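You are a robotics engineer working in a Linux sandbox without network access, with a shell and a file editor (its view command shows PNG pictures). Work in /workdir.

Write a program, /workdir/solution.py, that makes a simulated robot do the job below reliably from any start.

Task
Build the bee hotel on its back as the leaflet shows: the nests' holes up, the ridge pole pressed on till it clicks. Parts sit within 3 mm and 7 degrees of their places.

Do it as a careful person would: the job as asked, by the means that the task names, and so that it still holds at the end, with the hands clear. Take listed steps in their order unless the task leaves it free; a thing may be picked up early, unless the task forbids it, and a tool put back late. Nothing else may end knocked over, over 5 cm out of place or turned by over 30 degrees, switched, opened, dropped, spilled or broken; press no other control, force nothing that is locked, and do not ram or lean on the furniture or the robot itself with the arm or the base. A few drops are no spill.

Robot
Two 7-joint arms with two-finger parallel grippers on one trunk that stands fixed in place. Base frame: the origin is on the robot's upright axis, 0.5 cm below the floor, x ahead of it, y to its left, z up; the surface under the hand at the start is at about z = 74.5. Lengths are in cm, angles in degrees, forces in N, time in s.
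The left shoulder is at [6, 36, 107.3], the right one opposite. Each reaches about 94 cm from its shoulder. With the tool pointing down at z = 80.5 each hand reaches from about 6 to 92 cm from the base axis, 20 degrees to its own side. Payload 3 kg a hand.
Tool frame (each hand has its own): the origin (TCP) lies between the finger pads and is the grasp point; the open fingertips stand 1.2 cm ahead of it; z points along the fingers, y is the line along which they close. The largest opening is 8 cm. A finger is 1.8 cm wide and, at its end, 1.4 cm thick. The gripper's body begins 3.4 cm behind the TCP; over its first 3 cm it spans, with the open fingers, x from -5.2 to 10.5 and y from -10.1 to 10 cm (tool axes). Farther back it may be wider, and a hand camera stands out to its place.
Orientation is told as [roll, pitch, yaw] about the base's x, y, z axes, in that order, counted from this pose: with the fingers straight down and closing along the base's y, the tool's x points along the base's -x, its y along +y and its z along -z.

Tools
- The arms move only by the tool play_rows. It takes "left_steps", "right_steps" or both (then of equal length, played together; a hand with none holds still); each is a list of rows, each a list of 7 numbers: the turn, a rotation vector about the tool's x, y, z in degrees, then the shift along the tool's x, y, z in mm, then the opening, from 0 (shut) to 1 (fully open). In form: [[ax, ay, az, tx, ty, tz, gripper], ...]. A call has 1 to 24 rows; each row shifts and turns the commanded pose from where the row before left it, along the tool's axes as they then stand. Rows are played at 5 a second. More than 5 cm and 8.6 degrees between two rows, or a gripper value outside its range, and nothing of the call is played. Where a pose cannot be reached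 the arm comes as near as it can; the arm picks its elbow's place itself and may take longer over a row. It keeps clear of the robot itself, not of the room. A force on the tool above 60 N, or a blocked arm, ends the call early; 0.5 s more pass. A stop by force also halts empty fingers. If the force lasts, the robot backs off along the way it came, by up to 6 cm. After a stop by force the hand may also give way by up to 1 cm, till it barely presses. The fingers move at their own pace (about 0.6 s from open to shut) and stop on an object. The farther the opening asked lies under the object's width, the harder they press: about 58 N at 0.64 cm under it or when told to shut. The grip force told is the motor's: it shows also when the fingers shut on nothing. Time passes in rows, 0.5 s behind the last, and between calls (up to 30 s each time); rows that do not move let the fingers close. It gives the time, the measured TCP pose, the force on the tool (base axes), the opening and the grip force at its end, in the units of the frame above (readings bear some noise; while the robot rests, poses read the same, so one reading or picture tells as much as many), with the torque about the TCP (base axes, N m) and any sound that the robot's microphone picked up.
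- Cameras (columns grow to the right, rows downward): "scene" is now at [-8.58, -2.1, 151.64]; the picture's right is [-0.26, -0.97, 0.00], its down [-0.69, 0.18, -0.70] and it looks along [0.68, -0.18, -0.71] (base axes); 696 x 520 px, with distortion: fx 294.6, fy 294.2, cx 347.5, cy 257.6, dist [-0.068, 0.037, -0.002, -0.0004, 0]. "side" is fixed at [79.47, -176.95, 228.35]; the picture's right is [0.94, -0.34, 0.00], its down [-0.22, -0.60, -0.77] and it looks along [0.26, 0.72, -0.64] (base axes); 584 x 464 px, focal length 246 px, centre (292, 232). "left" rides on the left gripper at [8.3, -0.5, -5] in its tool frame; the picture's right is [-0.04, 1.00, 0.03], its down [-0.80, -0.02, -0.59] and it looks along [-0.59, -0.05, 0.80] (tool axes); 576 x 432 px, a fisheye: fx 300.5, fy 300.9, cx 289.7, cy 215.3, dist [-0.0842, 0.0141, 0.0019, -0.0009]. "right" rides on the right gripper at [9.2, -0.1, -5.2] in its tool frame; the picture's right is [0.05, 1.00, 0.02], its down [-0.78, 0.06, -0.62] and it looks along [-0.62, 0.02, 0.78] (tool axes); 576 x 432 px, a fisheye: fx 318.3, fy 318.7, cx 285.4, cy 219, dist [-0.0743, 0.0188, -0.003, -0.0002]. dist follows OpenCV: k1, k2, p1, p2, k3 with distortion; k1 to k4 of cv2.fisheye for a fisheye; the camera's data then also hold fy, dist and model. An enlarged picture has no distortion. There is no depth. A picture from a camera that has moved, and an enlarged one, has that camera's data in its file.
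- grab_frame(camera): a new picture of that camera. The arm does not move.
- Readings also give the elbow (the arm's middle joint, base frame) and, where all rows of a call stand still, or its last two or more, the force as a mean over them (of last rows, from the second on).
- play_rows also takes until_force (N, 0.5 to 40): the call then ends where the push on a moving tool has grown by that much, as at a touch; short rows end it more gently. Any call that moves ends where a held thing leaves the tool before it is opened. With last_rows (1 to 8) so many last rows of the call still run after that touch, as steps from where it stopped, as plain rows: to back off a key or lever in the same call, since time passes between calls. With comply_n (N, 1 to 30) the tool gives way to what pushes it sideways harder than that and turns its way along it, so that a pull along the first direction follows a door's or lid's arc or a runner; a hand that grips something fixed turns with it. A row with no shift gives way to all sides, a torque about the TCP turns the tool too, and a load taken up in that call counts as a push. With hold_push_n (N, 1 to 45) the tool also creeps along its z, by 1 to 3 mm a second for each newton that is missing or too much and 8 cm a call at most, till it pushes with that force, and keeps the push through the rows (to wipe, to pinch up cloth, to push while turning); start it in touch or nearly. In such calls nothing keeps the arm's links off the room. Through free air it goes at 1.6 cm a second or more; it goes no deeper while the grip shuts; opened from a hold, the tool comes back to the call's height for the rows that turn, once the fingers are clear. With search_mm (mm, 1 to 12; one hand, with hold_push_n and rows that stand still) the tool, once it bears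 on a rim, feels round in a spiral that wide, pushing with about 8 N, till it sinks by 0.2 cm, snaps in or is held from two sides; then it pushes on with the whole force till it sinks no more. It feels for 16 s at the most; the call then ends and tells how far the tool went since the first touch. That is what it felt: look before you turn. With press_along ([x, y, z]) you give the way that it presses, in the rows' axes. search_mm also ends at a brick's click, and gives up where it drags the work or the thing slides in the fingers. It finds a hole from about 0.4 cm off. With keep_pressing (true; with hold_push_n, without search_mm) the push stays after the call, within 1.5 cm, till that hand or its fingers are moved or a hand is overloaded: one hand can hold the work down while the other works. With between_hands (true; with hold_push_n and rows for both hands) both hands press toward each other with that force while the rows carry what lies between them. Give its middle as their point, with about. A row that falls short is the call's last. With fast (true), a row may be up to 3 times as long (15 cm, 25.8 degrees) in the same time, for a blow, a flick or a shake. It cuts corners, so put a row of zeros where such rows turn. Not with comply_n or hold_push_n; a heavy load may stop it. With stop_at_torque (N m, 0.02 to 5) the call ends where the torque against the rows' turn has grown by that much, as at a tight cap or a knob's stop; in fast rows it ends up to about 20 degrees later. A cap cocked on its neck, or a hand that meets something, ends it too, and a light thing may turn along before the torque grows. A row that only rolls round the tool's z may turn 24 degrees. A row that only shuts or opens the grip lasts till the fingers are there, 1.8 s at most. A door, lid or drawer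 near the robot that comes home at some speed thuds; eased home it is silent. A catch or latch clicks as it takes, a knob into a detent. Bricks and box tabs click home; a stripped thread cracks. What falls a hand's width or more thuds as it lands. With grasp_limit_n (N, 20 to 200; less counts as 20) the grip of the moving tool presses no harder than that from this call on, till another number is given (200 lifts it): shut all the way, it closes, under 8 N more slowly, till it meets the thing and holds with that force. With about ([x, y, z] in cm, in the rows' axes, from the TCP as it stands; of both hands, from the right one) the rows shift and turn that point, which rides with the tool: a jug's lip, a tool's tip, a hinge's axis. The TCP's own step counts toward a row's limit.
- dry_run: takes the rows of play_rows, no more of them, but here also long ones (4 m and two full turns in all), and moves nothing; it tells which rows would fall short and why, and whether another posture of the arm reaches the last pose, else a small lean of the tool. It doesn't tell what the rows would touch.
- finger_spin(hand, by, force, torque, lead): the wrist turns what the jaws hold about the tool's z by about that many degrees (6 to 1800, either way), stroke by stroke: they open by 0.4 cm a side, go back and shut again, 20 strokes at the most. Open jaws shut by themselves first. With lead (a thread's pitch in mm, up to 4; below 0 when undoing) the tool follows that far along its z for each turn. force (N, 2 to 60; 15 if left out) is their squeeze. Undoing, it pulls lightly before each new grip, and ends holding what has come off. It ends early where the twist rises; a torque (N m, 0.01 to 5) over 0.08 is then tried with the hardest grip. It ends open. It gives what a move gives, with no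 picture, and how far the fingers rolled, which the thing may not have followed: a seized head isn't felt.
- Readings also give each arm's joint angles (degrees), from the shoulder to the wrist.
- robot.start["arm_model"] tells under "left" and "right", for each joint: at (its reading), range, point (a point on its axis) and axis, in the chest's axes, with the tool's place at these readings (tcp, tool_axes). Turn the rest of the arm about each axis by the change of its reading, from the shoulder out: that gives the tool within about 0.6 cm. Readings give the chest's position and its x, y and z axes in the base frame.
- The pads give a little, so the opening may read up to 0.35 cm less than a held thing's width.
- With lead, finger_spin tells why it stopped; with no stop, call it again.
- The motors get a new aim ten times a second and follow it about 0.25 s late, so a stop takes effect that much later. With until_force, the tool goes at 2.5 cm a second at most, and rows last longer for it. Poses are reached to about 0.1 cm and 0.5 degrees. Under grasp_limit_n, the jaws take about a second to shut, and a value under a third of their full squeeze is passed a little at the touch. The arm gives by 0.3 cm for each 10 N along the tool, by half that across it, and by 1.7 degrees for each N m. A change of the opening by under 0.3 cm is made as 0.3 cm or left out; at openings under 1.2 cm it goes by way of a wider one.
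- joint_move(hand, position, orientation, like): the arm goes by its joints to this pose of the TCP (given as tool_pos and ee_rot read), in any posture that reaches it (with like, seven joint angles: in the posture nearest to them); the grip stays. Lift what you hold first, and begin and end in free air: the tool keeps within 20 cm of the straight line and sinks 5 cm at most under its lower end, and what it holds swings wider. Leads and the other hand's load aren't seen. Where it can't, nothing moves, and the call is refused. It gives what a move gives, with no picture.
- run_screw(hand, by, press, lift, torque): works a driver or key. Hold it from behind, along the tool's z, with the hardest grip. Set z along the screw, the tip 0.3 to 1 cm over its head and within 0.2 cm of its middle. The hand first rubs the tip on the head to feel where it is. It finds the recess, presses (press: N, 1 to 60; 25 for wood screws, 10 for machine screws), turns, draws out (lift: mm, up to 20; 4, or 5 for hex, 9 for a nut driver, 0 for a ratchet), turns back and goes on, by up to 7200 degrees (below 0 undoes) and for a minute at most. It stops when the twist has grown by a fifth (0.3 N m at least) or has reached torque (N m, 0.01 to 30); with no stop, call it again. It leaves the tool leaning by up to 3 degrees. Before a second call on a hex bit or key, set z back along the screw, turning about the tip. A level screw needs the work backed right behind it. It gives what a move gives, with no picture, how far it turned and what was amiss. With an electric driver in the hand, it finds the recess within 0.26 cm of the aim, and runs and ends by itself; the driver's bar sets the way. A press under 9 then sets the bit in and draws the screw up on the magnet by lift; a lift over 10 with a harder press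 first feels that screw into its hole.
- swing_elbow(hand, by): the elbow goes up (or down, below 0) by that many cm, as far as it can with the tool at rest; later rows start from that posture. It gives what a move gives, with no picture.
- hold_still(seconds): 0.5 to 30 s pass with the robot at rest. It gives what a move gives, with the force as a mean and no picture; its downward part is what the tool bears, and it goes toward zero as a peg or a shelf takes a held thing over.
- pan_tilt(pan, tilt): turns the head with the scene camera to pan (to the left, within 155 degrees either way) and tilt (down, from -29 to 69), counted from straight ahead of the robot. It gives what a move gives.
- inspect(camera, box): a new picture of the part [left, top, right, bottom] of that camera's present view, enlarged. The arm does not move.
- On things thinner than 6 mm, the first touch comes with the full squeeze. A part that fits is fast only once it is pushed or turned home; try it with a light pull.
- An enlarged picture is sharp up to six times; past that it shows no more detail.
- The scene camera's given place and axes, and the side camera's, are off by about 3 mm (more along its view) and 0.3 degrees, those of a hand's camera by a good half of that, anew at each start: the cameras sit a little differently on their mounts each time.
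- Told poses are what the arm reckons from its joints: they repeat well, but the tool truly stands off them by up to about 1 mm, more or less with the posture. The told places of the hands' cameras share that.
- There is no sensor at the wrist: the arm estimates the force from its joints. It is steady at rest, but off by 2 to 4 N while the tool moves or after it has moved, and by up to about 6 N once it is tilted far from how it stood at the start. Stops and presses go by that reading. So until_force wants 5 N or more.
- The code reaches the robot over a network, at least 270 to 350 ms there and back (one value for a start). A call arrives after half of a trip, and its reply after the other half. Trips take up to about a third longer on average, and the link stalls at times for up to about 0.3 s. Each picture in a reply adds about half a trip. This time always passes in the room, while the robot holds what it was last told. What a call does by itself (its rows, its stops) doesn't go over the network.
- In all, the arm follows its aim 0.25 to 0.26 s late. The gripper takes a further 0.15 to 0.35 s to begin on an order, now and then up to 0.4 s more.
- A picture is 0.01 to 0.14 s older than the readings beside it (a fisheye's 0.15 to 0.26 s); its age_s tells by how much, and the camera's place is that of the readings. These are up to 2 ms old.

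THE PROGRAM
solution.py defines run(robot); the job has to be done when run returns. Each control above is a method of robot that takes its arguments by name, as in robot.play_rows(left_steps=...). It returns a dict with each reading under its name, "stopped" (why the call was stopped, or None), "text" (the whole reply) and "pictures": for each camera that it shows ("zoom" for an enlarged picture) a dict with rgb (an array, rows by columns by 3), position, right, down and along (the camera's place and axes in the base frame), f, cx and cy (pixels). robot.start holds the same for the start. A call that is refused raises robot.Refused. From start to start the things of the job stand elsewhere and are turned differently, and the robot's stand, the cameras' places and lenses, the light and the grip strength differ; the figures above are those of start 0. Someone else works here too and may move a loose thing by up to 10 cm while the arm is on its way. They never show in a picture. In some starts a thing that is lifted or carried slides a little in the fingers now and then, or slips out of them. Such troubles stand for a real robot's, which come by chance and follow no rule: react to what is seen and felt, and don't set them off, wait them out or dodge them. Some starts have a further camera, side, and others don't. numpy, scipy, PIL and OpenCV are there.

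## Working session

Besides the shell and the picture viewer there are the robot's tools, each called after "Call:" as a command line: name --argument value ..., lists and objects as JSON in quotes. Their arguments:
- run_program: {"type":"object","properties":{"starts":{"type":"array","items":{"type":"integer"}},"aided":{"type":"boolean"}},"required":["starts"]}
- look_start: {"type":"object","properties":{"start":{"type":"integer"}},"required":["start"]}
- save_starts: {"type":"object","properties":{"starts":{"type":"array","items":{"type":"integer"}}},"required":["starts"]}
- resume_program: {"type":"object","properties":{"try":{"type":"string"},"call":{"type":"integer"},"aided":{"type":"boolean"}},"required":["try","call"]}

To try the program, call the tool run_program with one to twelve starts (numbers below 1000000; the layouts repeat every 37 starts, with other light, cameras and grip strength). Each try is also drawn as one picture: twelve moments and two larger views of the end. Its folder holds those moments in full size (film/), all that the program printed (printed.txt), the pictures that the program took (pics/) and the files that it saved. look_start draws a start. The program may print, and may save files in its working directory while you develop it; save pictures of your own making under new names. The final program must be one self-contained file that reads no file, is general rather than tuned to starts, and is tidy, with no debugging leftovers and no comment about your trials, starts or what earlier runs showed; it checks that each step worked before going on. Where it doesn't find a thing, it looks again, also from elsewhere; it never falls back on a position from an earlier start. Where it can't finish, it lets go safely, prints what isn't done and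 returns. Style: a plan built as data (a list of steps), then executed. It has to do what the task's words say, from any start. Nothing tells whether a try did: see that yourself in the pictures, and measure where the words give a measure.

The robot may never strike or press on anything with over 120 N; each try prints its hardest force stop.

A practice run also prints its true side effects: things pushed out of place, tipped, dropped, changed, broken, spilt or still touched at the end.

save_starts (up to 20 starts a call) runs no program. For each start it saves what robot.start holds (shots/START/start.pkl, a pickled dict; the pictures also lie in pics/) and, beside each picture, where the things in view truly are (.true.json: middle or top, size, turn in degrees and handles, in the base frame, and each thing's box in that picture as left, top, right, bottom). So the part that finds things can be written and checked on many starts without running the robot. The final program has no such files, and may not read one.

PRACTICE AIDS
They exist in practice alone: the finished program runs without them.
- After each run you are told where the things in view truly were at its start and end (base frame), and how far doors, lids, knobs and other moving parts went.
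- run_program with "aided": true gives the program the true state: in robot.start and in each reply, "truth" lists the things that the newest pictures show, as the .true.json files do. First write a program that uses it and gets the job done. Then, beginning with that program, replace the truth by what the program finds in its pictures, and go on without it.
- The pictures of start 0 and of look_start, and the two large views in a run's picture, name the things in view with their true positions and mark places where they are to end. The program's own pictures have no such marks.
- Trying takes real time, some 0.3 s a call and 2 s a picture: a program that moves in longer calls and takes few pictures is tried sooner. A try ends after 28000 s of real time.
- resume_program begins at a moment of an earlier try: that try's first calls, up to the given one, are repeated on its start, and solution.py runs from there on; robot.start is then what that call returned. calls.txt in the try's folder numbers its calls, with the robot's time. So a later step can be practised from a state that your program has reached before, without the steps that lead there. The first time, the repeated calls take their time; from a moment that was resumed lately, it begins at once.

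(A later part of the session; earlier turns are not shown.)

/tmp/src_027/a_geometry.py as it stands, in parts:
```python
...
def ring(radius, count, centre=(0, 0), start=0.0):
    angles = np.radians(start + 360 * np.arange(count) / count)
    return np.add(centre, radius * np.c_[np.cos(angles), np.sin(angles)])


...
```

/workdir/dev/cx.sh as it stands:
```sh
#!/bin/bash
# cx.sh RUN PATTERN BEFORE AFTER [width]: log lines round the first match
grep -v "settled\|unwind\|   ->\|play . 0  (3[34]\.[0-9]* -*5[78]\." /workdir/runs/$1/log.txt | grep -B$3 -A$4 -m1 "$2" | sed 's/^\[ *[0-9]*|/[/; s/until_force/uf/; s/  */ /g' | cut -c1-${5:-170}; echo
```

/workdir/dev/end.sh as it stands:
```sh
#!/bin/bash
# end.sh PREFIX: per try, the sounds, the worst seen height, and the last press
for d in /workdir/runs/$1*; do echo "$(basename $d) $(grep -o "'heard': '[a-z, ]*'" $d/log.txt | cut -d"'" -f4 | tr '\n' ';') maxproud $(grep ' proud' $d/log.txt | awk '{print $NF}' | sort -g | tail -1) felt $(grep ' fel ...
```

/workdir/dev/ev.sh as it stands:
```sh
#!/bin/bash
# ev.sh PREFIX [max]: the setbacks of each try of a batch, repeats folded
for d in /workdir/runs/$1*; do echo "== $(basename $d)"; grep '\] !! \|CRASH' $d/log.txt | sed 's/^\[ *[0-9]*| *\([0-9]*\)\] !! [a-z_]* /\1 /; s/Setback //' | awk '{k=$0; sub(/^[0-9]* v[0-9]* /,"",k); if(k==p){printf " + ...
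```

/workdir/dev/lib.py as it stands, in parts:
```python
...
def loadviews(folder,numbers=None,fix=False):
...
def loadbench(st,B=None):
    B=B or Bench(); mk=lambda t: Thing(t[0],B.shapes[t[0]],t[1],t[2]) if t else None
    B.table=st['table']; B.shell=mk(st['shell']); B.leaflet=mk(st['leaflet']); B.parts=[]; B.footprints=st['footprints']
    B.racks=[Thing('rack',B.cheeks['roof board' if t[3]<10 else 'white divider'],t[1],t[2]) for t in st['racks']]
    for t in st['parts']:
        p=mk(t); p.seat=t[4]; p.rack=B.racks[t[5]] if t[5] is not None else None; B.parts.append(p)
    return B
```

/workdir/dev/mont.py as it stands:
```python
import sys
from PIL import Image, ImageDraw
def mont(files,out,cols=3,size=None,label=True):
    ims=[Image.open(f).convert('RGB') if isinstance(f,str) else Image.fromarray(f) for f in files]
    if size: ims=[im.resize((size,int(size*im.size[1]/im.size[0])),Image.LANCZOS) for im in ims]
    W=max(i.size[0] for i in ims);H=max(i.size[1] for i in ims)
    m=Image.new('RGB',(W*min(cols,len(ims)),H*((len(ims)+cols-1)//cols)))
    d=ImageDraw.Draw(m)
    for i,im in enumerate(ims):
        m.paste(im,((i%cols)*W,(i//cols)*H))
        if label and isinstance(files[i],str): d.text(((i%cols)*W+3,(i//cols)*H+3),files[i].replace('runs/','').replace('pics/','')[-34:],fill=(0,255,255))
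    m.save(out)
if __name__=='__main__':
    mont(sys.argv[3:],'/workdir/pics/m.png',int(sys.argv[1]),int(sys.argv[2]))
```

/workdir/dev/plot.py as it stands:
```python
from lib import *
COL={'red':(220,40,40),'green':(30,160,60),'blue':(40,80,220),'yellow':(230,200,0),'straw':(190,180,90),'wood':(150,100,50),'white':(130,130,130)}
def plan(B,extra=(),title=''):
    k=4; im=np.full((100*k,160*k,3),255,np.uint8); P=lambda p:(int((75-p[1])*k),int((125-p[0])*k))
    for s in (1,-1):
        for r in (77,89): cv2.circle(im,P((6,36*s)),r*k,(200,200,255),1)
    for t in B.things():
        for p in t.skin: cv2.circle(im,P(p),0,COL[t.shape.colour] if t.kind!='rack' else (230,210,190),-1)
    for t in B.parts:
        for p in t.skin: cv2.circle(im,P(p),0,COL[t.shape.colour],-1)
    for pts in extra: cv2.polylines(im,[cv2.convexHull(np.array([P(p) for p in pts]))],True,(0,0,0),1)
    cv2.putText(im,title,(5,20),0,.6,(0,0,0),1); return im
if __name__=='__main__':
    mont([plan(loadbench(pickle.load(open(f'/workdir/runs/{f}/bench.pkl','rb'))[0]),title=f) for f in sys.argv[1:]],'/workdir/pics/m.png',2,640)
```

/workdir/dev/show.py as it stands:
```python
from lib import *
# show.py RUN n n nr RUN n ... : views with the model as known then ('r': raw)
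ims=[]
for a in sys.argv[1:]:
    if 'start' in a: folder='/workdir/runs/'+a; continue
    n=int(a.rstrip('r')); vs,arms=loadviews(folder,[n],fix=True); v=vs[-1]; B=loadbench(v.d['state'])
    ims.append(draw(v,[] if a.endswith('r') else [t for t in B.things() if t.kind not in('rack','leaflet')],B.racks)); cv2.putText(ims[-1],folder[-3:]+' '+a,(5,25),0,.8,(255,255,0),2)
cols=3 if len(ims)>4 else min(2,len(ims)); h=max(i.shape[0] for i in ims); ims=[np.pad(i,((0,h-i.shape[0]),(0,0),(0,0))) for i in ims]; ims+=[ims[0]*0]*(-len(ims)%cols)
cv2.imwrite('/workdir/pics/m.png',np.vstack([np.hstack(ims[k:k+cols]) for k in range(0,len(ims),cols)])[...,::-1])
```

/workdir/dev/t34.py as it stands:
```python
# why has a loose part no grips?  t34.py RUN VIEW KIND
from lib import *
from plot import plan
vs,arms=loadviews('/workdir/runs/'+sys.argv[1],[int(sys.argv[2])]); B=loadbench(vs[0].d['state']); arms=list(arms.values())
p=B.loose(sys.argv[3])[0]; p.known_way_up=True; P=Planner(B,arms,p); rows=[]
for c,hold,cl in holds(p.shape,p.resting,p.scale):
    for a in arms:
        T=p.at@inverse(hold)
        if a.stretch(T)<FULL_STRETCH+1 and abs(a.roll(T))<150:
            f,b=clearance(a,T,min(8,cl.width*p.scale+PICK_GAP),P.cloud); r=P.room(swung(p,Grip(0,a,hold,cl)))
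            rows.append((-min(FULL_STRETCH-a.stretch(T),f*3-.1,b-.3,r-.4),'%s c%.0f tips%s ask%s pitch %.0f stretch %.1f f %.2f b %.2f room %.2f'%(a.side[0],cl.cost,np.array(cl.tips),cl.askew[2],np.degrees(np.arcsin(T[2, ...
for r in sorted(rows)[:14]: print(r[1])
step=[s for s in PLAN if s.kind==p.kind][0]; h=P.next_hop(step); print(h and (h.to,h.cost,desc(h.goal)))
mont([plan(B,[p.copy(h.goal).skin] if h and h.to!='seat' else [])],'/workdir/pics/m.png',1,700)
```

```bash
cd /workdir; dev/ev.sh 030; dev/end.sh 030; dev/cx.sh 030_start325 "STEP .4" 0 45 170 | head -60
```

```text
== 030_start296
718 v93 Lost the gable block is not where it should be
802 v105 Lost the gable block slipped out of the fingers
1023 v134 Lost no ridge pole is to be had +v144 +v154 +v164 +v174 +v184 +v194 +v204
== 030_start319

== 030_start320
228 v35 Lost the white divider slipped out of the fingers
973 v126 Lost the drilled log slipped out of the fingers
1132 v156 Lost no drilled log is to be had +v186 +v216 +v246 +v276 +v306 +v336
== 030_start321

== 030_start322

== 030_start323

== 030_start324
711 v90 Lost the drilled log slipped out of the fingers +v103
== 030_start325
398 v57 the fingers did not get down beside the drilled log
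403 v57 Lost no nest block is to be had +v67 +v77 +v87 +v97 +v107 +v117
== 030_start326
266 v40 Lost the white divider slipped out of the fingers
1028 v130 Lost the ridge pole is not where it should be
1106 v142 the fingers did not get down beside the ridge pole
== 030_start327
436 v64 Lost the nest block is not where it should be
030_start296  maxproud 0.07 felt   real 1747
030_start319 snap; maxproud 0.06 felt -0.05  {'hold_push_n': 20} ( F [-6.2 -5.  20. ]  real 1625
030_start320 thud, thud; maxproud 0.18 felt 0.06   real 2437
030_start321 snap; maxproud 0.04 felt -0.23  {'hold_push_n': 35} ( F [-5.1 -5.  35.1]  real 1362
030_start322 snap; maxproud 0.04 felt 0.08  {'hold_push_n': 20} ( F [-0.9 -3.8 20.3]  real 1547
030_start323 snap; maxproud 0.06 felt 0.07  {'until_force': 8.0} ( F [ 2.3  0.5 -2.4]  real 1432
030_start324 snap; maxproud 0.05 felt -0.05  {'hold_push_n': 35} ( F [-7.3 -3.6 36.9]  real 1756
030_start325  maxproud 0.03 felt   real 1064
030_start326 snap; maxproud 0.05 felt 0.04  {'hold_push_n': 20} ( F [-4.3  3.1 19.2]  real 1622
030_start327 snap; maxproud 0.07 felt 0.08  {'until_force': 8.0} ( F [-1.1 -0.1 -0.5]  real 1652
[ 378] STEP [4] nest block
[ 378] hop [90.15 -8.33 77.15] None
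[ 393] refit drilled log v57 [ 0.29 0.03 -0.05] [0. 0. 2.6] [0.64 1. 1. ] 129
[ 398] play r 12 {'uf': 8.0} (86.75 -3.26 80.71|yaw -179.6 tilt 33.1) F [-1.1 -0.2 -1.4] open 5.3 TOUCH 
[ 398] !! build v57 Setback the fingers did not get down beside the drilled log
[ 398] !!! RECOVER Setback the fingers did not get down beside the drilled log
[ 400] play r 0 (86.70 -3.32 80.76|yaw -179.4 tilt 33.0) F [-0.6 0.5 -1.3] open 5.3 
[ 403] STEP [4] nest block
[ 403] hop [90.15 -8.33 77.15] None
[ 403] !! build v57 Lost no nest block is to be had
[ 403] !!! RECOVER Lost no nest block is to be had
[ 406] play r 0 (86.75 -3.32 87.69|yaw -179.4 tilt 33.0) F [-0.4 2. -1.8] open 5.3 
[ 457] survey done; missing {}
[ 457] STEP [4] nest block
[ 457] hop [90.15 -8.33 77.15] None
[ 457] !! build v67 Lost no nest block is to be had
[ 457] !!! RECOVER Lost no nest block is to be had
[ 463] play r 0 (48.99 -11.96 116.97|yaw -0.1 tilt 0.1) F [ 1.2 0.5 -1.2] open 8.01 
[ 506] survey done; missing {}
[ 506] STEP [4] nest block
[ 506] hop [90.15 -8.33 77.15] None
[ 506] !! build v77 Lost no nest block is to be had
[ 506] !!! RECOVER Lost no nest block is to be had
[ 513] play r 0 (48.96 -11.95 116.96|yaw -0.1 tilt 0.3) F [-1. 0.8 -1.2] open 8.01 
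[ 556] survey done; missing {}
[ 556] STEP [4] nest block
[ 556] hop [90.15 -8.33 77.15] None
[ 556] !! build v87 Lost no nest block is to be had
[ 556] !!! RECOVER Lost no nest block is to be had
[ 564] play r 0 (49.08 -11.96 117.02|yaw -0.1 tilt 0.1) F [1.3 1.2 0.4] open 8.01 
[ 607] survey done; missing {}
[ 607] STEP [4] nest block
[ 607] hop [90.15 -8.33 77.15] None
[ 607] !! build v97 Lost no nest block is to be had
[ 607] !!! RECOVER Lost no nest block is to be had
[ 614] play r 0 (48.99 -12.09 116.94|yaw 0.1 tilt 0.1) F [0.5 1.5 0.2] open 8.01 
[ 658] survey done; missing {}
[ 658] STEP [4] nest block
[ 658] hop [90.15 -8.33 77.15] None
[ 658] !! build v107 Lost no nest block is to be had
[ 658] !!! RECOVER Lost no nest block is to be had
[ 665] play r 0 (49.03 -11.97 117.11|yaw 0.0 tilt 0.1) F [ 0.4 0.4 -0.1] open 8.01 
[ 708] survey done; missing {}
[ 708] STEP [4] nest block
[ 708] hop [90.15 -8.33 77.15] None
[ 708] !! build v117 Lost no nest block is to be had
```

```bash
cd /workdir && head -12 runs/030_start325/log.txt | cut -c1-200; cd dev; python show.py 030_start325 57 57r; cp ../pics/m.png ../pics/m1.png;  python t34.py 030_start325 58 "nest block"; python - <<'EOF'
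import cv2,numpy as np
a=cv2.imread('/workdir/pics/m1.png'); b=cv2.imread('/workdir/pics/m.png'); b=cv2.resize(b,(int(b.shape[1]*a.shape[0]/b.shape[0]),a.shape[0])); cv2.imwrite('/workdir/pics/m.png',np.hstack([a,b]))
EOF
```

```text
[   6|   6]   unwind right [  3.3 -45.  -32.8 143.  -23.   78.1 -16.1]
[   8|   9]     play r 0  (34.01 -57.93 113.30|yaw 0.1 tilt 0.0) F [-1.2  2.1  1.3] open 8.01  
[   8|   9]    -> [-36.3 -36.9  -1.4 144.2  -0.9  72.6 -37.3]
[  28|  31]   unwind left [ -5.4 -41.1 -26.4 143.3 -17.8  75.3 -21.6]
[  30|  35]     play l 0  (33.99 58.00 113.30|yaw 0.1 tilt 0.2) F [0.3 0.1 0.5] open 8.01  
[  30|  35]    -> [-36.4 -36.9  -1.4 144.2  -1.   72.5 -37.1]
[ 109|  98] gauge left (70.14 14.67 73.95|yaw -65.7 tilt 0.1) 0.9978 [0.14 0.16 0.33] [ 0.1 -0.3  0.3]
[ 305|  98] survey done; missing {}
[ 526|  98] drag None
[ 545| 136]   unwind left [-146.7   66.5  131.   140.6  -44.1   94.2    4.5]
[ 549| 144]     play l 0  (34.02 58.01 112.91|yaw -0.1 tilt 0.1) F [-0.1  0.7  0. ] open 8.01  
[ 549| 144]    -> [-36.7 -36.7  -1.3 144.6  -0.7  72.1 -37.6]
r c5 tips[0.  0.  4.6] ask20.0 pitch -41 stretch 70.8 f 0.00 b 0.93 room 2.05
r c5 tips[0.  0.  4.6] ask20.0 pitch 41 stretch 70.8 f 0.00 b 0.93 room 2.05
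r c5 tips[0.  0.  4.6] ask20.0 pitch -33 stretch 71.7 f 0.00 b 1.21 room 2.05
r c5 tips[0.  0.  4.6] ask20.0 pitch 33 stretch 71.7 f 0.00 b 1.21 room 2.05
r c0 tips[0.  0.  4.6] ask0.0 pitch -33 stretch 71.7 f 0.00 b 0.65 room 1.49
r c0 tips[0.  0.  4.6] ask0.0 pitch 33 stretch 71.7 f 0.00 b 0.65 room 1.49
r c0 tips[0.  0.  4.6] ask0.0 pitch -41 stretch 70.9 f 0.00 b 0.04 room 1.49
r c0 tips[0.  0.  4.6] ask0.0 pitch 41 stretch 70.9 f 0.00 b 0.04 room 1.49
r c5 tips[0.  0.  4.6] ask-20.0 pitch 41 stretch 71.8 f 0.16 b 0.04 room 1.29
r c5 tips[0.  0.  4.6] ask-20.0 pitch -41 stretch 71.8 f 0.16 b 0.00 room 1.29
None
```

View /workdir/pics/m.png

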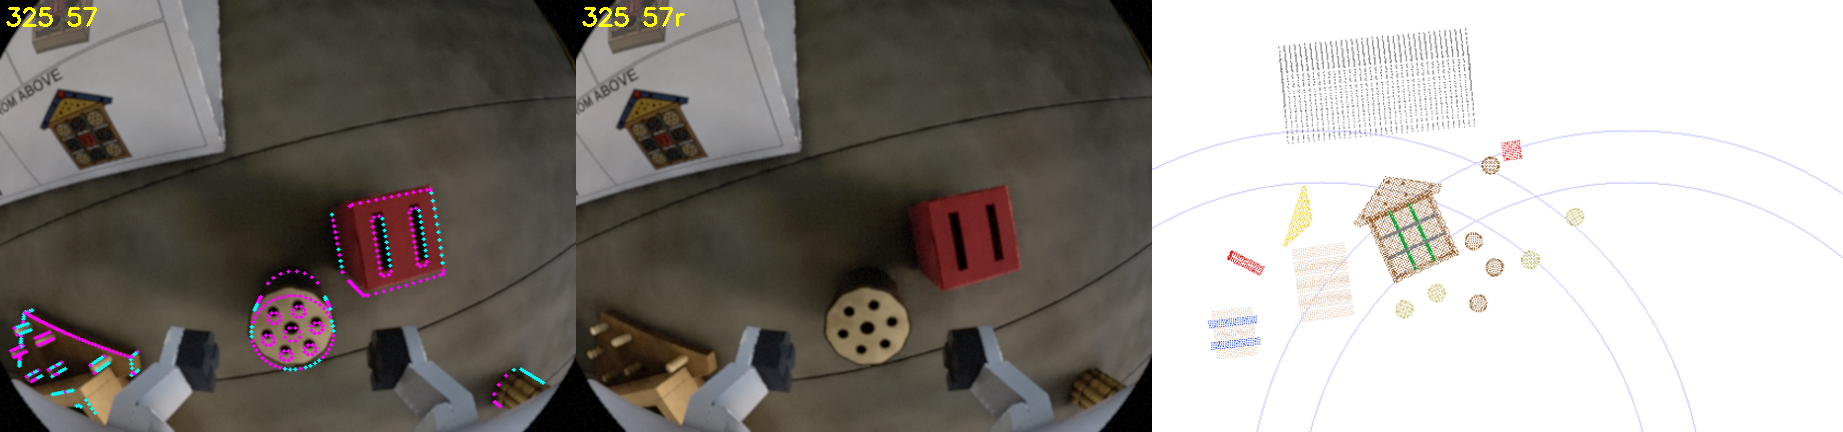

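```bash
cd /workdir && cat src/b_models.py
```

```text
# ---------------------------------------------------------------------------- the kit's parts
# Sizes are for a kit of scale 1; the scale of the kit at hand is measured.  A part's origin is
# the middle of its underside.  The shell's is under the middle of its box, with y to the ridge.

FLOOR, RIM, PEG_TOP = 1.4, 5.8, 4.0
OUTER, INNER, GROOVE = 8.1, 6.9, 7.31
PITCH, SLOT = 4.8, 0.66
DIVIDER = (14.5, 0.6, 4.4)
NEST = (3.96, 3.96, 6.4)
NEST_TIPS = (0, 0, NEST[2] - 1.8)
GABLE = (14.4, 4.1, 4.4)
ROOF = (11.0, 1.4, 7.5)
POLE = (2.2, 2.2, 8.3)
GABLE_PEG, GABLE_BORE = (2.6, 9.42), -0.81
ROOF_MIDDLE, ROOF_BORE, ROOF_SLOPE = (5.845, 10.46), 3.2, 32.0
RIDGE_PEG, POLE_BORE = 13.74, 0.42
PLATE_TIP, EAVE = 15.11, 10.9
RACK_FLOOR, RACK_TOP = 0.8, 2.4
LEAFLET = (14.5, 42.0, 27.0)


# A way to stand or lie on the table: the outline that then shows from above, its height, and where to grip.
Rest = namedtuple("Rest", "pose outline height period clamps")
# A place to grip a part: the point between the fingertips, the heading of the jaws' line, the width, and
# by how much more the jaws open.  One that costs ROUGH or more serves only to fetch the part to a better
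# place; where the jaws stand askew (a rotation vector), the part swings round by that much as they shut.
# One that costs SHOVE is a place behind the part, from which the shut fingers can push it.
PICK_GAP, ROUGH, SHOVE = 1.4, 4.0, 20.0
Clamp = namedtuple("Clamp", "tips yaw width cost askew slack", defaults=[0.0, np.zeros(3), PICK_GAP])


def askew(clamps, axis, angles):
    return [clamp._replace(cost=max(clamp.cost, ROUGH) + angle / 30, askew=axis * angle * way,
                           slack=PICK_GAP + max(angle / 18, angle / 7 - 4))
            for clamp in clamps for angle in angles for way in (-1, 1)]


def lying_clamps(skin):
    length, width, _ = np.ptp(skin, axis=0)

    def tips(share, bite=1.1):
        heights = skin[np.abs(skin[:, 0] - share * length) < 0.5, 2]
        return share * length, 0, max(0.15, (heights.min() + heights.max()) / 2 - bite)

    angles = [angle for angle in (15, 30, 45, 57) if width + angle / 10 < 8]
    clamps = [Clamp(tips(x), 90, width) for x in (0, -0.25, 0.25)]
    clamps += [Clamp(tips(x, 0.5), 90, width, 2.0, slack=0.7) for x in (0, -0.25, 0.25)]
    clamps += [Clamp(tips(x), 90, width, 1.5) for x in (-0.38, 0.38) if length > 10]
    clamps += [Clamp(tips(0), 0, length, ROUGH + 1)] * bool(length < 7)
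    clamps += askew([Clamp(tips(x), 90, width) for x in (0, -0.33, 0.33)], Z, angles[:-1])
    clamps += askew([Clamp(tips(x), 90, width, 2 * ROUGH) for x in np.linspace(-0.4, 0.4, 5)], Z, angles[1:])
    return clamps + [Clamp((end * (length / 2 + 3.2), y, 0.4), yaw, 0.0, SHOVE + abs(y) + abs(yaw) / 30)
                     for end in (-1, 1) for y, yaw in ((0, 0), (-0.4, 0), (0.4, 0), (0, -30), (0, 30))]


def border(polygon):
    """Points round a counter-clockwise polygon, each with the normal that points inward."""
    return np.array([(point, unit(b - a)[::-1] * (-1, 1))
                     for a, b in zip(polygon, np.roll(polygon, -1, axis=0)) for point in along(a, b, 0.25)])


class Shape:
    """A union of convex solids, with the edges a camera can see of it and points on its skin."""

    def __init__(self, size, colour, period, clamps=()):
        self.size, self.colour, self.period, self.clamps = np.array(size), colour, period, list(clamps)
        self.solids, self.corners = [], np.zeros((0, 3))
        self.edges = np.zeros((0, 4, 3))    # point, direction, and each side's normal times its width
        self.outline = np.zeros((0, 2, 2))  # the top face's border: point, and normal into the face
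        self.skin = np.zeros((0, 3))
        self.mouths = np.zeros((0, 3))      # of the holes that tell one end from the other
        self.lying, self.twists = [], (0,)

    @property
    def upright(self):
        return Rest(np.eye(4), self.outline, self.size[2], self.period, self.clamps)

    @property
    def rests(self):
        return [self.upright, *self.lying]

    def add_solid(self, corners, shown=lambda points, directions: True, spacing=0.5):
        planes = ConvexHull(corners).equations
        planes = planes[np.unique(planes.round(3) + 0.0, axis=0, return_index=True)[1]]
        on = np.abs(corners @ planes[:, :3].T + planes[:, 3]) < 2e-3
        edges = []
        for i, j in itertools.combinations(range(len(planes)), 2):
            ends = corners[on[:, i] & on[:, j]]
            if len(ends) == 2:
                way = unit(ends[1] - ends[0])
                sides = [planes[k, :3] * np.linalg.norm(np.cross(corners[on[:, k]] - ends[0], way), axis=1).max()
                         for k in (i, j)]
                edges += [(point, way, *sides) for point in along(*ends, 0.35)]
        edges = np.array(edges)
        edges = edges[shown(edges[:, 0], edges[:, 1]) & (self.depth(edges[:, 0]) > 0.01)]
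        apart = (self.edges[:, 0] @ planes[:, :3].T + planes[:, 3]).max(axis=1) > 0.01
        self.edges = np.vstack([self.edges[apart], edges])
        grid = box(*(np.linspace(a, b, int((b - a) / spacing) + 2) for a, b in zip(corners.min(0), corners.max(0))))
        depths = grid @ planes[:, :3].T + planes[:, 3]
        skin = (grid - depths.max(1)[:, None] * planes[depths.argmax(1), :3])[np.abs(depths.max(1)) < spacing / 2]
        skin = skin[(skin @ planes[:, :3].T + planes[:, 3]).max(axis=1) < 0.02]
        self.skin = np.vstack([self.skin, skin, corners])
        self.solids.append(planes)
        self.corners = np.vstack([self.corners, corners])

    def add_border(self, polygon, hole=False, drawn=True, sunk=0.0):
        """A border of the top face, counter-clockwise; drawn if it is not an edge of a solid already."""
        self.outline = np.vstack([self.outline, border(polygon) * [[1], [-1 if hole else 1]]])
        for point, (x, y) in border(polygon) if drawn else ():
            self.add_mark((*point, self.size[2] - sunk), (y, -x, 0), Z * min(1.0, np.ptp(polygon, axis=0).max()))

    def add_lying(self, tipped, twists=(0,), rounded=False):
        """A way to lie: turned by tipped, with the length along x, and by any of the twists about the part's own axis."""
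        corners = apply(tipped, self.corners)
        low, high = corners.min(axis=0), corners.max(axis=0)
        laid = shifted(tipped, -np.r_[(low + high)[:2] / 2, low[2]])
        flat = apply(laid, self.corners)[:, :2].round(2)
        outline, height = border(flat[ConvexHull(flat).vertices]), (high - low)[2] / (2 if rounded else 1)
        self.twists, clamps = twists, lying_clamps(apply(laid, self.skin))
        self.lying += [Rest(laid @ turn(Z * (twist + more)), outline, height, 180, clamps)
                       for more in range(0, 360, self.period) for twist in twists]

    def add_hole(self, centre, radius, sunk=0.0):
        self.add_border(ring(radius / np.cos(np.pi / 8), 8, centre), hole=True, sunk=sunk)
        self.mouths = np.vstack([self.mouths, (*centre, self.size[2])])

    def add_mark(self, point, direction, facing):
        """An edge that shows when the surface that bears it faces the camera; facing is as long as the feature is wide."""
        self.edges = np.vstack([self.edges, [(point, direction, facing, np.zeros(3))]])

    def joined(self, other, seat, drawn):
        """This shape with another one fixed to it, whose edges are drawn too or only hide."""
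        whole = copy.copy(self)
        whole.solids = self.solids + [planes @ inverse(seat) for planes in other.solids]
        whole.corners = np.vstack([self.corners, apply(seat, other.corners)])
        if drawn:
            whole.edges = np.vstack([self.edges, other.edges @ seat[:3, :3].T + np.outer((1, 0, 0, 0), seat[:3, 3])])
        return whole

    def depth(self, points):
        """Roughly how far the points lie outside the shape."""
        depths = [(points @ planes[:, :3].T + planes[:, 3]).max(axis=1) for planes in self.solids]
        return np.min(depths, axis=0) if depths else np.ones(len(points))


def upright_only(points, directions):
    return np.abs(directions[:, 2]) > 0.99


def make_shell():
    shape = Shape((2 * OUTER, 2 * OUTER, RIM), "wood", 90)
    eave = PLATE_TIP - EAVE * np.tan(np.radians(ROOF_SLOPE))
    plate = [(0, PLATE_TIP), (EAVE, eave), (-EAVE, eave), (EAVE - 0.75, eave - 1.3), (0.75 - EAVE, eave - 1.3)]
    shape.add_solid(stack((plate, 0), (plate, FLOOR)), lambda p, d: p[:, 2] > 0.1)
    shape.add_solid(box((-OUTER, OUTER), (-OUTER, OUTER), (0, FLOOR)), lambda p, d: p[:, 2] > 0.1)
    for quarter in range(4):
        side = turn(Z * 90 * quarter)
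        shape.add_solid(apply(side, box((-OUTER, OUTER), (GROOVE, OUTER), (FLOOR, RIM))))
        for span in between_slots(GROOVE):
            shape.add_solid(apply(side, box(span, (INNER, GROOVE), (FLOOR, RIM))),
                            lambda p, d: np.abs(p[:, :2]).max(axis=1) < INNER + 0.01)
        shape.clamps += [Clamp(apply(side, ((INNER + OUTER) / 2, y, RIM - 2)), 90 * quarter, OUTER - INNER, bool(y))
                         for y in (0, -PITCH, PITCH)]
    bores = [apply(roof_seat(side), [(x, 0, 0)])[0, :2] for side in (-1, 1) for x in (-ROOF_BORE, ROOF_BORE)]
    for peg in [(0, RIDGE_PEG), GABLE_PEG, (-GABLE_PEG[0], GABLE_PEG[1]), *bores]:
        shape.add_solid(stack((ring(0.31, 8, peg), FLOOR), (ring(0.31, 8, peg), PEG_TOP - 0.15)), upright_only)
    shape.add_border(rectangle(OUTER, OUTER), drawn=False)
    shape.add_border(rectangle(INNER, INNER), hole=True, drawn=False)
    return shape


def between_slots(end):
    near, far = (PITCH - SLOT) / 2, (PITCH + SLOT) / 2
    return (-end, -far), (-near, near), (far, end)


def board_clamps(size, aside, bites):
    return [Clamp((x, 0, size[2] - bite), 90, size[1], 2 * bool(x) + bites[0] - bite) for x in (0, -aside, aside) for bite in bites]


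def make_divider(colour, slots_up):
    shape = Shape(DIVIDER, colour, 180, board_clamps(DIVIDER, PITCH, (1.5, 1.0)))
    end, half, height = DIVIDER[0] / 2, DIVIDER[1] / 2, DIVIDER[2]
    pieces = [((-end, end), [(0.1, 0.1, 0), (0, 0, 0.35), (0, 0, height / 2)])]
    pieces += [(span, [(0, 0, height / 2), (0, 0, height - 0.4), (0.15, 0.1, height)]) for span in between_slots(end)]
    for (a, b), layers in pieces:
        shape.add_solid(stack(*((rectangle((b - a) / 2 - less_x, half - less_y, ((a + b) / 2, 0)), z if slots_up else height - z)
                                for less_x, less_y, z in layers)))
    shape.add_border(rectangle(end - 0.1, half), drawn=False)
    shape.mouths = box((-PITCH / 2, PITCH / 2), [0], [height - 0.6 if slots_up else 0.6])
    shape.add_lying(turn(X * 90))
    return shape


def make_block():
    shape = Shape(NEST, "red", 180, [Clamp(NEST_TIPS, yaw, 4.0) for yaw in (0, 90)])
    shape.clamps += askew(shape.clamps, Z, [20])
    body, face = rectangle(2.01, 2.01), rectangle(1.91, 1.91)
    shape.add_solid(stack((face, 0), (body, 0.11), (body, NEST[2] - 0.11), (face, NEST[2])))
    shape.add_border(rectangle(1.97, 1.97), drawn=False)
    for x in (-0.9, 0.9):
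        shape.add_border(rectangle(0.245, 1.3, (x, 0)), hole=True)
    shape.mouths = box((-0.9, 0.9), (-0.3, 0.3), [NEST[2]])
    shape.add_lying(turn(Y * 90), (0, 90))
    return shape


def make_canes():
    shape = Shape(NEST, "straw", 60, [Clamp(NEST_TIPS, yaw, 3.9) for yaw in range(15, 180, 30)])
    body = ring(NEST[0] / 2, 12)
    shape.add_solid(stack((body, 0), (body, NEST[2])), upright_only)
    for centre in [(0, 0), *ring(0.795, 6), *ring(1.56, 12)]:
        shape.add_hole(centre, 0.22)
    strings = [NEST[2] * share + side for share in (0.25, 0.75) for side in (-0.155, 0.155)]
    for x, y in body:
        way = unit((-y, x, 0))
        shape.add_mark((x, y, 0), way, unit((x, y, -0.4)))
        shape.add_mark((x, y, NEST[2]), way, unit((x, y, -6)))
        for z, aside in itertools.product(strings, (-0.1, 0.1)):
            shape.add_mark((x, y, z) + aside * way, way, 0.2 * unit((x, y, 0)))
    shape.add_lying(turn(Y * 90) @ turn(Z * 15), (0, 30), rounded=True)
    return shape


def make_log():
    shape = Shape(NEST, "wood", 60, [Clamp(NEST_TIPS, yaw, 3.9) for yaw in range(15, 180, 30)])
    body, face = ring(1.96, 24), ring(1.81, 24)
    shape.add_solid(stack((face, 0), (body, 0.13), (body, NEST[2] - 0.13), (face, NEST[2])),
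                    lambda p, d: p[:, 2] < NEST[2] - 0.5)
    shape.add_border(face)
    for x, y in body:
        shape.add_mark((x, y, NEST[2] - 0.13), unit((-y, x, 0)), unit((x, y, -6)))
    shape.add_hole((0, 0), 0.34)
    for centre in ring(1.1, 6):
        shape.add_hole(centre, 0.26)
    shape.add_lying(turn(Y * 90), (0, 15, -15, 30), rounded=True)
    return shape


def make_gable():
    """Only the gable's middle has parallel faces; its slopes tend to squeeze it out of the jaws."""
    shape = Shape(GABLE, "yellow", 360, [Clamp((0, 0, GABLE[2] - 1.25), 90, GABLE[1])])
    deep = [Clamp((0, 0, GABLE[2] - 2.0), 90, GABLE[1], ROUGH)]
    slopes = [Clamp((side * x, y, GABLE[2] - 2.2), 90 - side * 15, width, ROUGH + 3)
              for side in (-1, 1) for x, y, width in ((3.0, -0.75, 3.2), (5.7, -1.45, 1.7))]
    shape.clamps += slopes + askew(deep + slopes, X, (14, 25)) + askew(deep, Z, (12, 24)) + askew(slopes, Z, (15, 30))
    end, half = GABLE[0] / 2, GABLE[1] / 2
    face = np.array([(-end, -half), (end, -half), (end, 0.38 - half), (0.78, half), (-0.78, half), (-end, 0.38 - half)])
    shape.add_solid(stack((face, 0), (face, GABLE[2])))
    shape.add_border(face, drawn=False)
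    for x, y, radius in ((-GABLE_PEG[0], GABLE_BORE, 0.32), (GABLE_PEG[0], GABLE_BORE, 0.42), (0, -0.81, 0.35),
                         (0, 0.8, 0.35), (-1.3, 0, 0.25), (1.3, 0, 0.25), (-4.21, -1.21, 0.25), (4.21, -1.21, 0.25)):
        shape.add_hole((x, y), radius)
    for roll in (0, -150, 150):
        shape.add_lying(turn(X * 90) @ turn(Z * roll))
    return shape


def make_roof():
    shape = Shape(ROOF, "blue", 180, board_clamps(ROOF, ROOF_BORE, (1.6, 1.0)))
    face = rectangle(ROOF[0] / 2, ROOF[1] / 2)
    shape.add_solid(stack((face, 0), (face, ROOF[2])))
    shape.add_border(face, drawn=False)
    for x in (-ROOF_BORE, ROOF_BORE):
        shape.add_hole((x, 0), 0.35, sunk=0.12)
    shape.add_lying(turn(X * 90))
    return shape


def make_pole():
    shape = Shape(POLE, "red", 15, [Clamp((0, 0, POLE[2] - 1.7), yaw, POLE[0]) for yaw in range(0, 180, 30)])
    body = ring(POLE[0] / 2 + 0.01, 20)
    shape.add_solid(stack((body, 0), (body, POLE[2] - 0.24), (ring(POLE[0] / 2 - 0.24, 20), POLE[2])),
                    lambda p, d: np.abs(p[:, 2] - POLE[2] + 0.24) > 0.01)
    shape.add_border(body, drawn=False)
    for x, y in ring(POLE_BORE, 12):
        shape.add_mark((x, y, 0), unit((-y, x, 0)), -Z)
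    shape.mouths = stack((ring(0.12, 6), 0))
    shape.add_lying(turn(Y * 90), rounded=True)
    return shape


def make_cheeks(size):
    """The piece of a rack that holds a board of this size, in the board's frame."""
    shape = Shape((0.82 * size[0], size[1] + 4.4, RACK_TOP), "wood", 180)
    for side in (-1, 1):
        across = side * (size[1] / 2 + np.array([0.1, 2.2]))
        shape.add_solid(box(shape.size[0] * np.array([-0.5, 0.5]), across, (-RACK_FLOOR, RACK_TOP - RACK_FLOOR)))
    return shape


def make_leaflet():
    """The leaflet stands like a tent, with its origin at the foot of its face."""
    shape = Shape(LEAFLET, "white", 360)
    depth, width, height = LEAFLET
    corners = [(x, y, z) for x, z in ((0, 0), (depth, height), (1.5 * depth, 0)) for y in (-width / 2, width / 2)]
    shape.add_solid(np.array(corners), lambda p, d: p[:, 0] < depth + 0.01, spacing=1.2)
    return shape


def roof_seat(side):
    return flat_pose(side * ROOF_MIDDLE[0], ROOF_MIDDLE[1], FLOOR, -side * ROOF_SLOPE)


def make_shapes():
    return {"shell": make_shell(), "white divider": make_divider("white", True),
            "green divider": make_divider("green", False), "nest block": make_block(),
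            "cane bundle": make_canes(), "drilled log": make_log(), "gable block": make_gable(),
            "roof board": make_roof(), "ridge pole": make_pole(), "leaflet": make_leaflet()}


class Thing:
    """A shape somewhere in the room."""

    def __init__(self, kind, shape, at, scale):
        self.kind, self.shape, self.at, self.scale = kind, shape, at, scale
        self.seat = None    # where it sits in the shell's frame, once it is built in
        self.rack = None    # the piece of a rack that it was found in
        self.known_way_up = at[2, 2] > 0.7

    def copy(self, at):
        return Thing(self.kind, self.shape, at, self.scale)

    def flipped(self, angle=180):
        """The same thing end for end, which leaves its silhouette as it is."""
        middle = pose(Z * self.size[2] / 2)
        return self.copy(self.at @ middle @ turn(Y * angle) @ inverse(middle))

    def place(self, points):
        return apply(self.at, np.asarray(points) * self.scale)

    @property
    def size(self):
        return self.shape.size * self.scale

    @property
    def middle(self):
        return self.place(Z * self.shape.size[2] / 2)

    @property
    def skin(self):
        return self.place(self.shape.skin)

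    @property
    def resting(self):
        """Which of its ways to rest the thing is nearest to."""
        return int(np.argmax([rest.pose[2, :3] @ self.at[2, :3] for rest in self.shape.rests]))

    @property
    def rest(self):
        return self.shape.rests[self.resting]

    @property
    def stands(self):
        return self.resting == 0

    def depth(self, points):
        return self.shape.depth(apply(inverse(self.at), points) / self.scale)

    def hides(self, eye, points):
        """Which of the points this thing hides from the eye."""
        back = inverse(self.at)
        eye = apply(back, eye) / self.scale
        rays = apply(back, points) / self.scale - eye
        low, high = self.shape.corners.min(axis=0), self.shape.corners.max(axis=0)
        near = np.flatnonzero(pierced(np.c_[np.vstack([np.eye(3), -np.eye(3)]), np.r_[-high, low]], eye, rays))
        hidden = np.zeros(len(points), bool)
        if len(near):
            hidden[near] = np.any([pierced(planes, eye, rays[near]) for planes in self.shape.solids], axis=0)
        return hidden


def pierced(planes, eye, rays):
    """Which of the stretches from the eye to eye + ray pass through a convex solid."""
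    rates = rays @ planes[:, :3].T + 1e-12
    crossings = -(planes[:, :3] @ eye + planes[:, 3] + 0.01) / rates
    enter = np.where(rates < 0, crossings, 0).max(axis=1, initial=0)
    leave = np.where(rates > 0, crossings, 1).min(axis=1, initial=1)
    return enter < leave
```

```bash
cd /workdir && grep -n "drag\|STEP .1[3-6]\|hop\|!!" runs/030_start296/log.txt | sed -n '1p;28,52p' | cut -c1-190; cd dev; python t34.py 030_start296 134 "ridge pole"; cp ../pics/m.png ../pics/m1.png; python plot.py 030_start296; python - <<'EOF'
import cv2,numpy as np
a=cv2.imread('/workdir/pics/m1.png'); b=cv2.imread('/workdir/pics/m.png')[:,:640]; b=cv2.resize(b,(int(b.shape[1]*a.shape[0]/b.shape[0]),a.shape[0])); cv2.imwrite('/workdir/pics/m.png',np.hstack([b,a]))
EOF
```

```text
9:[ 353|  95] drag None
283:[ 950| 681]   hop [ 44.51 -64.59  80.13] ('seat', 'right', 'cost 0.5 short 0.35', 'pitch 0', '(-4.80 4.80 1.40|yaw 0.0 tilt 0.0)')
297:[ 978| 704] STEP [13] gable block
298:[ 979| 704]   hop [80.07 11.33 76.75] ('table', 'left', 'cost 10.0 short 0.00', 'pitch 12', '(50.00 -14.00 74.51|yaw 20.0 tilt 0.0)')
299:[ 990| 718] !! refit v93 Lost the gable block is not where it should be
300:[ 990| 718] !!! RECOVER Lost the gable block is not where it should be
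307:[1036| 771] STEP [13] gable block
308:[1037| 771]   hop [87.46  9.71 76.74] ('table', 'left', 'cost 16.4 short 0.00', 'pitch 16', '(50.00 -14.00 74.51|yaw 40.0 tilt 0.0)')
314:[1060| 802]   hop [88.    9.65 79.36] ('table', 'left', 'cost 9.3 short 0.00', 'pitch 17', '(50.00 -14.00 74.51|yaw 40.0 tilt 0.0)')
315:[1063| 802] !! build v105 Lost the gable block slipped out of the fingers
316:[1063| 802] !!! RECOVER Lost the gable block slipped out of the fingers
323:[1116| 856] STEP [13] gable block
324:[1116| 856]   hop [77.47 -3.39 76.74] ('seat', 'right', 'cost 5.9 short 1.75', 'pitch 0', '(0.00 10.23 1.40|yaw 0.0 tilt 0.0)')
329:[1133| 882]   hop [77.45 -3.3  79.09] ('seat', 'right', 'cost 4.3 short 1.75', 'pitch 0', '(0.00 10.23 1.40|yaw 0.0 tilt 0.0)')
343:[1160| 905] STEP [14] roof board
344:[1161| 905]   hop [65.34 13.98 79.13] ('seat', 'right', 'cost 0.4 short 0.00', 'pitch -0', '(5.84 10.46 1.40|yaw -32.0 tilt 0.0)')
349:[1171| 918]   hop [65.29 14.2  81.56] ('seat', 'right', 'cost 0.0 short 0.00', 'pitch 1', '(5.84 10.46 1.40|yaw -32.0 tilt 0.0)')
367:[1224| 951] STEP [15] roof board
368:[1224| 951]   hop [60.86 16.19 79.12] ('seat', 'right', 'cost 0.0 short 0.00', 'pitch 0', '(-5.84 10.46 1.40|yaw 32.0 tilt 0.0)')
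373:[1236| 969]   hop [60.93 16.66 81.51] ('seat', 'right', 'cost 0.0 short 0.00', 'pitch 1', '(-5.84 10.46 1.40|yaw 32.0 tilt 0.0)')
391:[1293|1007] STEP [16] ridge pole
394:[1307|1023]   hop [ 68.21 -18.08  75.54] None
395:[1312|1023] !! build v134 Lost no ridge pole is to be had
396:[1312|1023] !!! RECOVER Lost no ridge pole is to be had
403:[1353|1079] STEP [16] ridge pole
404:[1362|1079]   hop [ 68.21 -18.08  75.54] None
l c10 tips[3.32 0.   0.15] ask-45.0 pitch -18 stretch 71.3 f 0.00 b 0.00 room 0.18
l c10 tips[3.32 0.   0.15] ask-45.0 pitch -24 stretch 69.9 f 0.00 b 0.00 room 0.18
l c10 tips[3.32 0.   0.15] ask-45.0 pitch -33 stretch 68.5 f 0.00 b 0.00 room 0.18
l c10 tips[3.32 0.   0.15] ask-45.0 pitch -41 stretch 67.8 f 0.00 b 0.00 room 0.18
l c10 tips[3.32 0.   0.15] ask-45.0 pitch 18 stretch 71.3 f 0.00 b 0.00 room 0.18
l c10 tips[3.32 0.   0.15] ask-45.0 pitch 24 stretch 69.9 f 0.00 b 0.00 room 0.18
l c10 tips[3.32 0.   0.15] ask-45.0 pitch 33 stretch 68.5 f 0.00 b 0.00 room 0.18
l c10 tips[3.32 0.   0.15] ask-45.0 pitch 41 stretch 67.8 f 0.00 b 0.00 room 0.18
r c10 tips[3.32 0.   0.15] ask-45.0 pitch -0 stretch 60.1 f 0.00 b 0.00 room 0.18
r c10 tips[3.32 0.   0.15] ask-45.0 pitch -12 stretch 57.9 f 0.00 b 0.00 room 0.18
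r c10 tips[3.32 0.   0.15] ask-45.0 pitch -12 stretch 62.8 f 0.00 b 0.00 room 0.18
r c10 tips[3.32 0.   0.15] ask-45.0 pitch -18 stretch 57.1 f 0.00 b 0.00 room 0.18
r c10 tips[3.32 0.   0.15] ask-45.0 pitch -18 stretch 64.3 f 0.00 b 0.00 room 0.18
r c10 tips[3.32 0.   0.15] ask-45.0 pitch -24 stretch 56.4 f 0.00 b 0.00 room 0.18
None
```

View /workdir/pics/m.png

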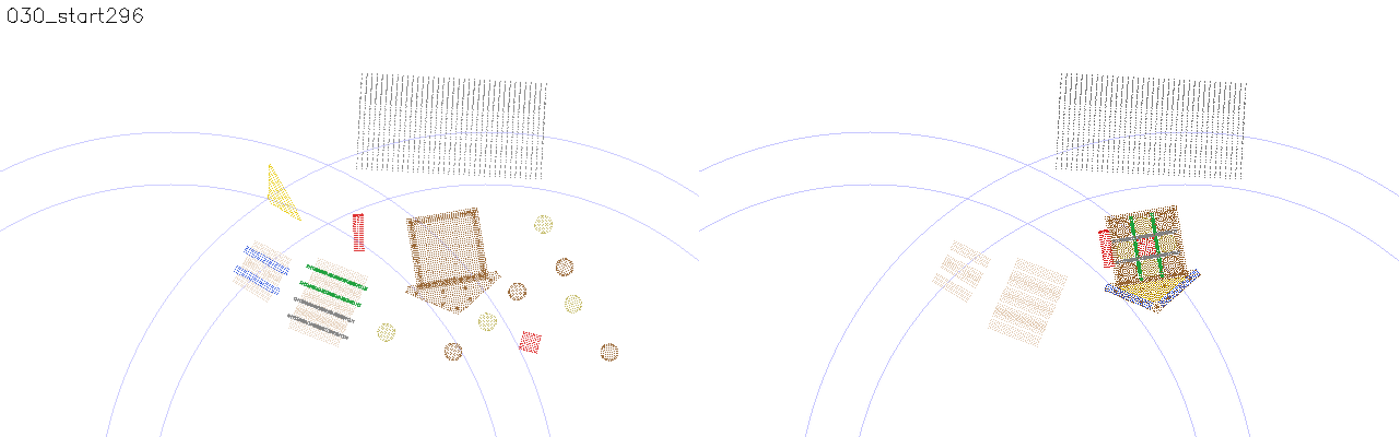

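```bash
cd /workdir && dev/cx.sh 030_start320 "log slipped out" 8 3 170 | head -20; for r in runs/0[23]*_start*; do grep -h -A3 "RECOVER Lost the \(drilled log\|cane bundle\|ridge pole\) slipped" $r/log.txt 2>/dev/null | grep "RECOVER\|play" | grep -v "58.0\|57.9" | cut -c12-95 | tr '\n' ' ' | sed "s#^#${r#runs/} #; s/!!! RECOVER Lost the//g; s/slipped out of the fingers//g; s/  */ /g"| grep . ; done; cat > /workdir/dev/t46.py <<'EOF'
# plan with the drop point: t46.py RUN VIEW x y
from lib import *
from plot import plan
ims=[]
a=sys.argv[1:]
for run,n,x,y in zip(a[::4],a[1::4],a[2::4],a[3::4]):
    vs,arms=loadviews('/workdir/runs/'+run,[int(n)]); B=loadbench(vs[0].d['state'])
    ims.append(plan(B,[ring(2,12,(float(x),float(y)))],run))
mont(ims,'/workdir/pics/m.png',2,640)
EOF
```

```text
[ 960] refit drilled log v125 [0.05 0.06 0.02] [-0.1 0.1 -0.2] [0.76 1. 0.65] 121
[ 960] proud 0.02
[ 960] STEP [12] drilled log
[ 960] hop [ 50.78 -34.06 76.6 ] ('seat', 'right', 'cost 0.5 short 0.35', 'pitch -0', '(-4.80 4.80 1.40|yaw 30.0 tilt 0.0)')
[ 964] refit drilled log v126 [-0.15 0.04 -0.08] [ 0. -0. -0.2] [0.82 0.99 1. ] 148
[ 969] play r 12 {'uf': 8.0} (50.67 -34.06 79.07|yaw 129.0 tilt 0.4) F [ 0.9 0.3 -0.7] open 5.13 
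[ 971] play r 0 (50.67 -34.06 79.07|yaw 129.0 tilt 0.4) F [ 0.9 0.2 -0.7] open 3.66 
[ 973] hop [ 50.61 -34.01 79.05] ('seat', 'right', 'cost 0.5 short 0.35', 'pitch -0', '(-4.80 4.80 1.40|yaw 30.0 tilt 0.0)')
[ 973] !! build v126 Lost the drilled log slipped out of the fingers
[ 973] !!! RECOVER Lost the drilled log slipped out of the fingers
[ 978] play r 0 (53.10 -26.31 87.96|yaw 108.2 tilt 0.0) F [ 0.4 0.5 -0.3] open 3.06 
[1132] survey done; missing {'drilled log': 1}

020_start191 drilled log play r 0 (59.98 1.46 82.68|yaw 154.2 tilt 0.3) F [-0.9 0.9 -1.6] open 3.4 drilled log play l 0 (81.77 21.33 89.41|yaw 11.9 tilt 11.8) F [-2.4 0.2 -1. ] open 3.33 
020_start199 ridge pole play r 0 (42.83 15.54 86.49|yaw -112.2 tilt 23.5) F [-2. 1.1 1.9] open 1.34 
022_start225 cane bundle play r 0 (86.00 -28.13 89.71|yaw 22.0 tilt 11.6) F [1.1 0.9 0.3] open 3.54 
023_start241 ridge pole play l 0 (74.28 13.02 82.75|yaw 49.8 tilt 0.1) F [-0.7 -0.2 -0.6] open 1.4 
025_start245 cane bundle play r 0 (67.14 -43.68 89.07|yaw 77.5 tilt 0.4) F [ 0.7 -0.8 -0.4] open 3.05 drilled log play l 0 (34.30 58.24 113.17|yaw -0.5 tilt 0.1) F [ 0.3 -1. 1.1] open 4.33 play r 0 (65.12 -29.91 82.60|yaw 87.2 tilt 0.1) F [ 0. 0.7 -1.4] open 3.02 drilled log play r 0 (65.02 -29.43 88.77|yaw 79.1 tilt 0.0) F [ 1. -0.6 0.4] open 3.07 drilled log play r 0 (51.37 -37.56 89.01|yaw 102.1 tilt 0.1) F [ 0.2 -0.4 -0.2] open 3.05 
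025_start246 drilled log play r 0 (51.63 -3.88 88.33|yaw 108.2 tilt 0.1) F [ 0.3 -1.4 -0.8] open 3.05 
025_start250 drilled log play r 0 (43.19 -39.83 88.89|yaw 114.4 tilt 0.3) F [ 0.3 -0.8 0.2] open 3.33 
027_start259 drilled log play l 0 (34.28 58.12 113.23|yaw -0.2 tilt 0.1) F [-1. 1.3 0.5] open 7.99 play r 0 (56.63 -25.67 89.86|yaw 26.8 tilt 0.3) F [-1.5 -0.9 0.3] open 3.38 
027_start261 drilled log play l 0 (55.94 -17.91 81.67|yaw -26.4 tilt 0.4) F [ 0.6 -2.2 0.9] open 3.26 drilled log play r 0 (78.61 -36.78 87.83|yaw -25.7 tilt 0.1) F [ 1.1 0.4 -0.3] open 3.22 
030_start320 drilled log play r 0 (53.10 -26.31 87.96|yaw 108.2 tilt 0.0) F [ 0.4 0.5 -0.3] open 3.06 
030_start324 drilled log play r 0 (51.91 -58.28 89.11|yaw 80.0 tilt 0.1) F [-0.3 -0.1 -0.8] open 3.45 drilled log play r 0 (54.64 -53.22 90.04|yaw 6.8 tilt 0.1) F [-0.6 -0.3 -2.2] open 3.37 
```

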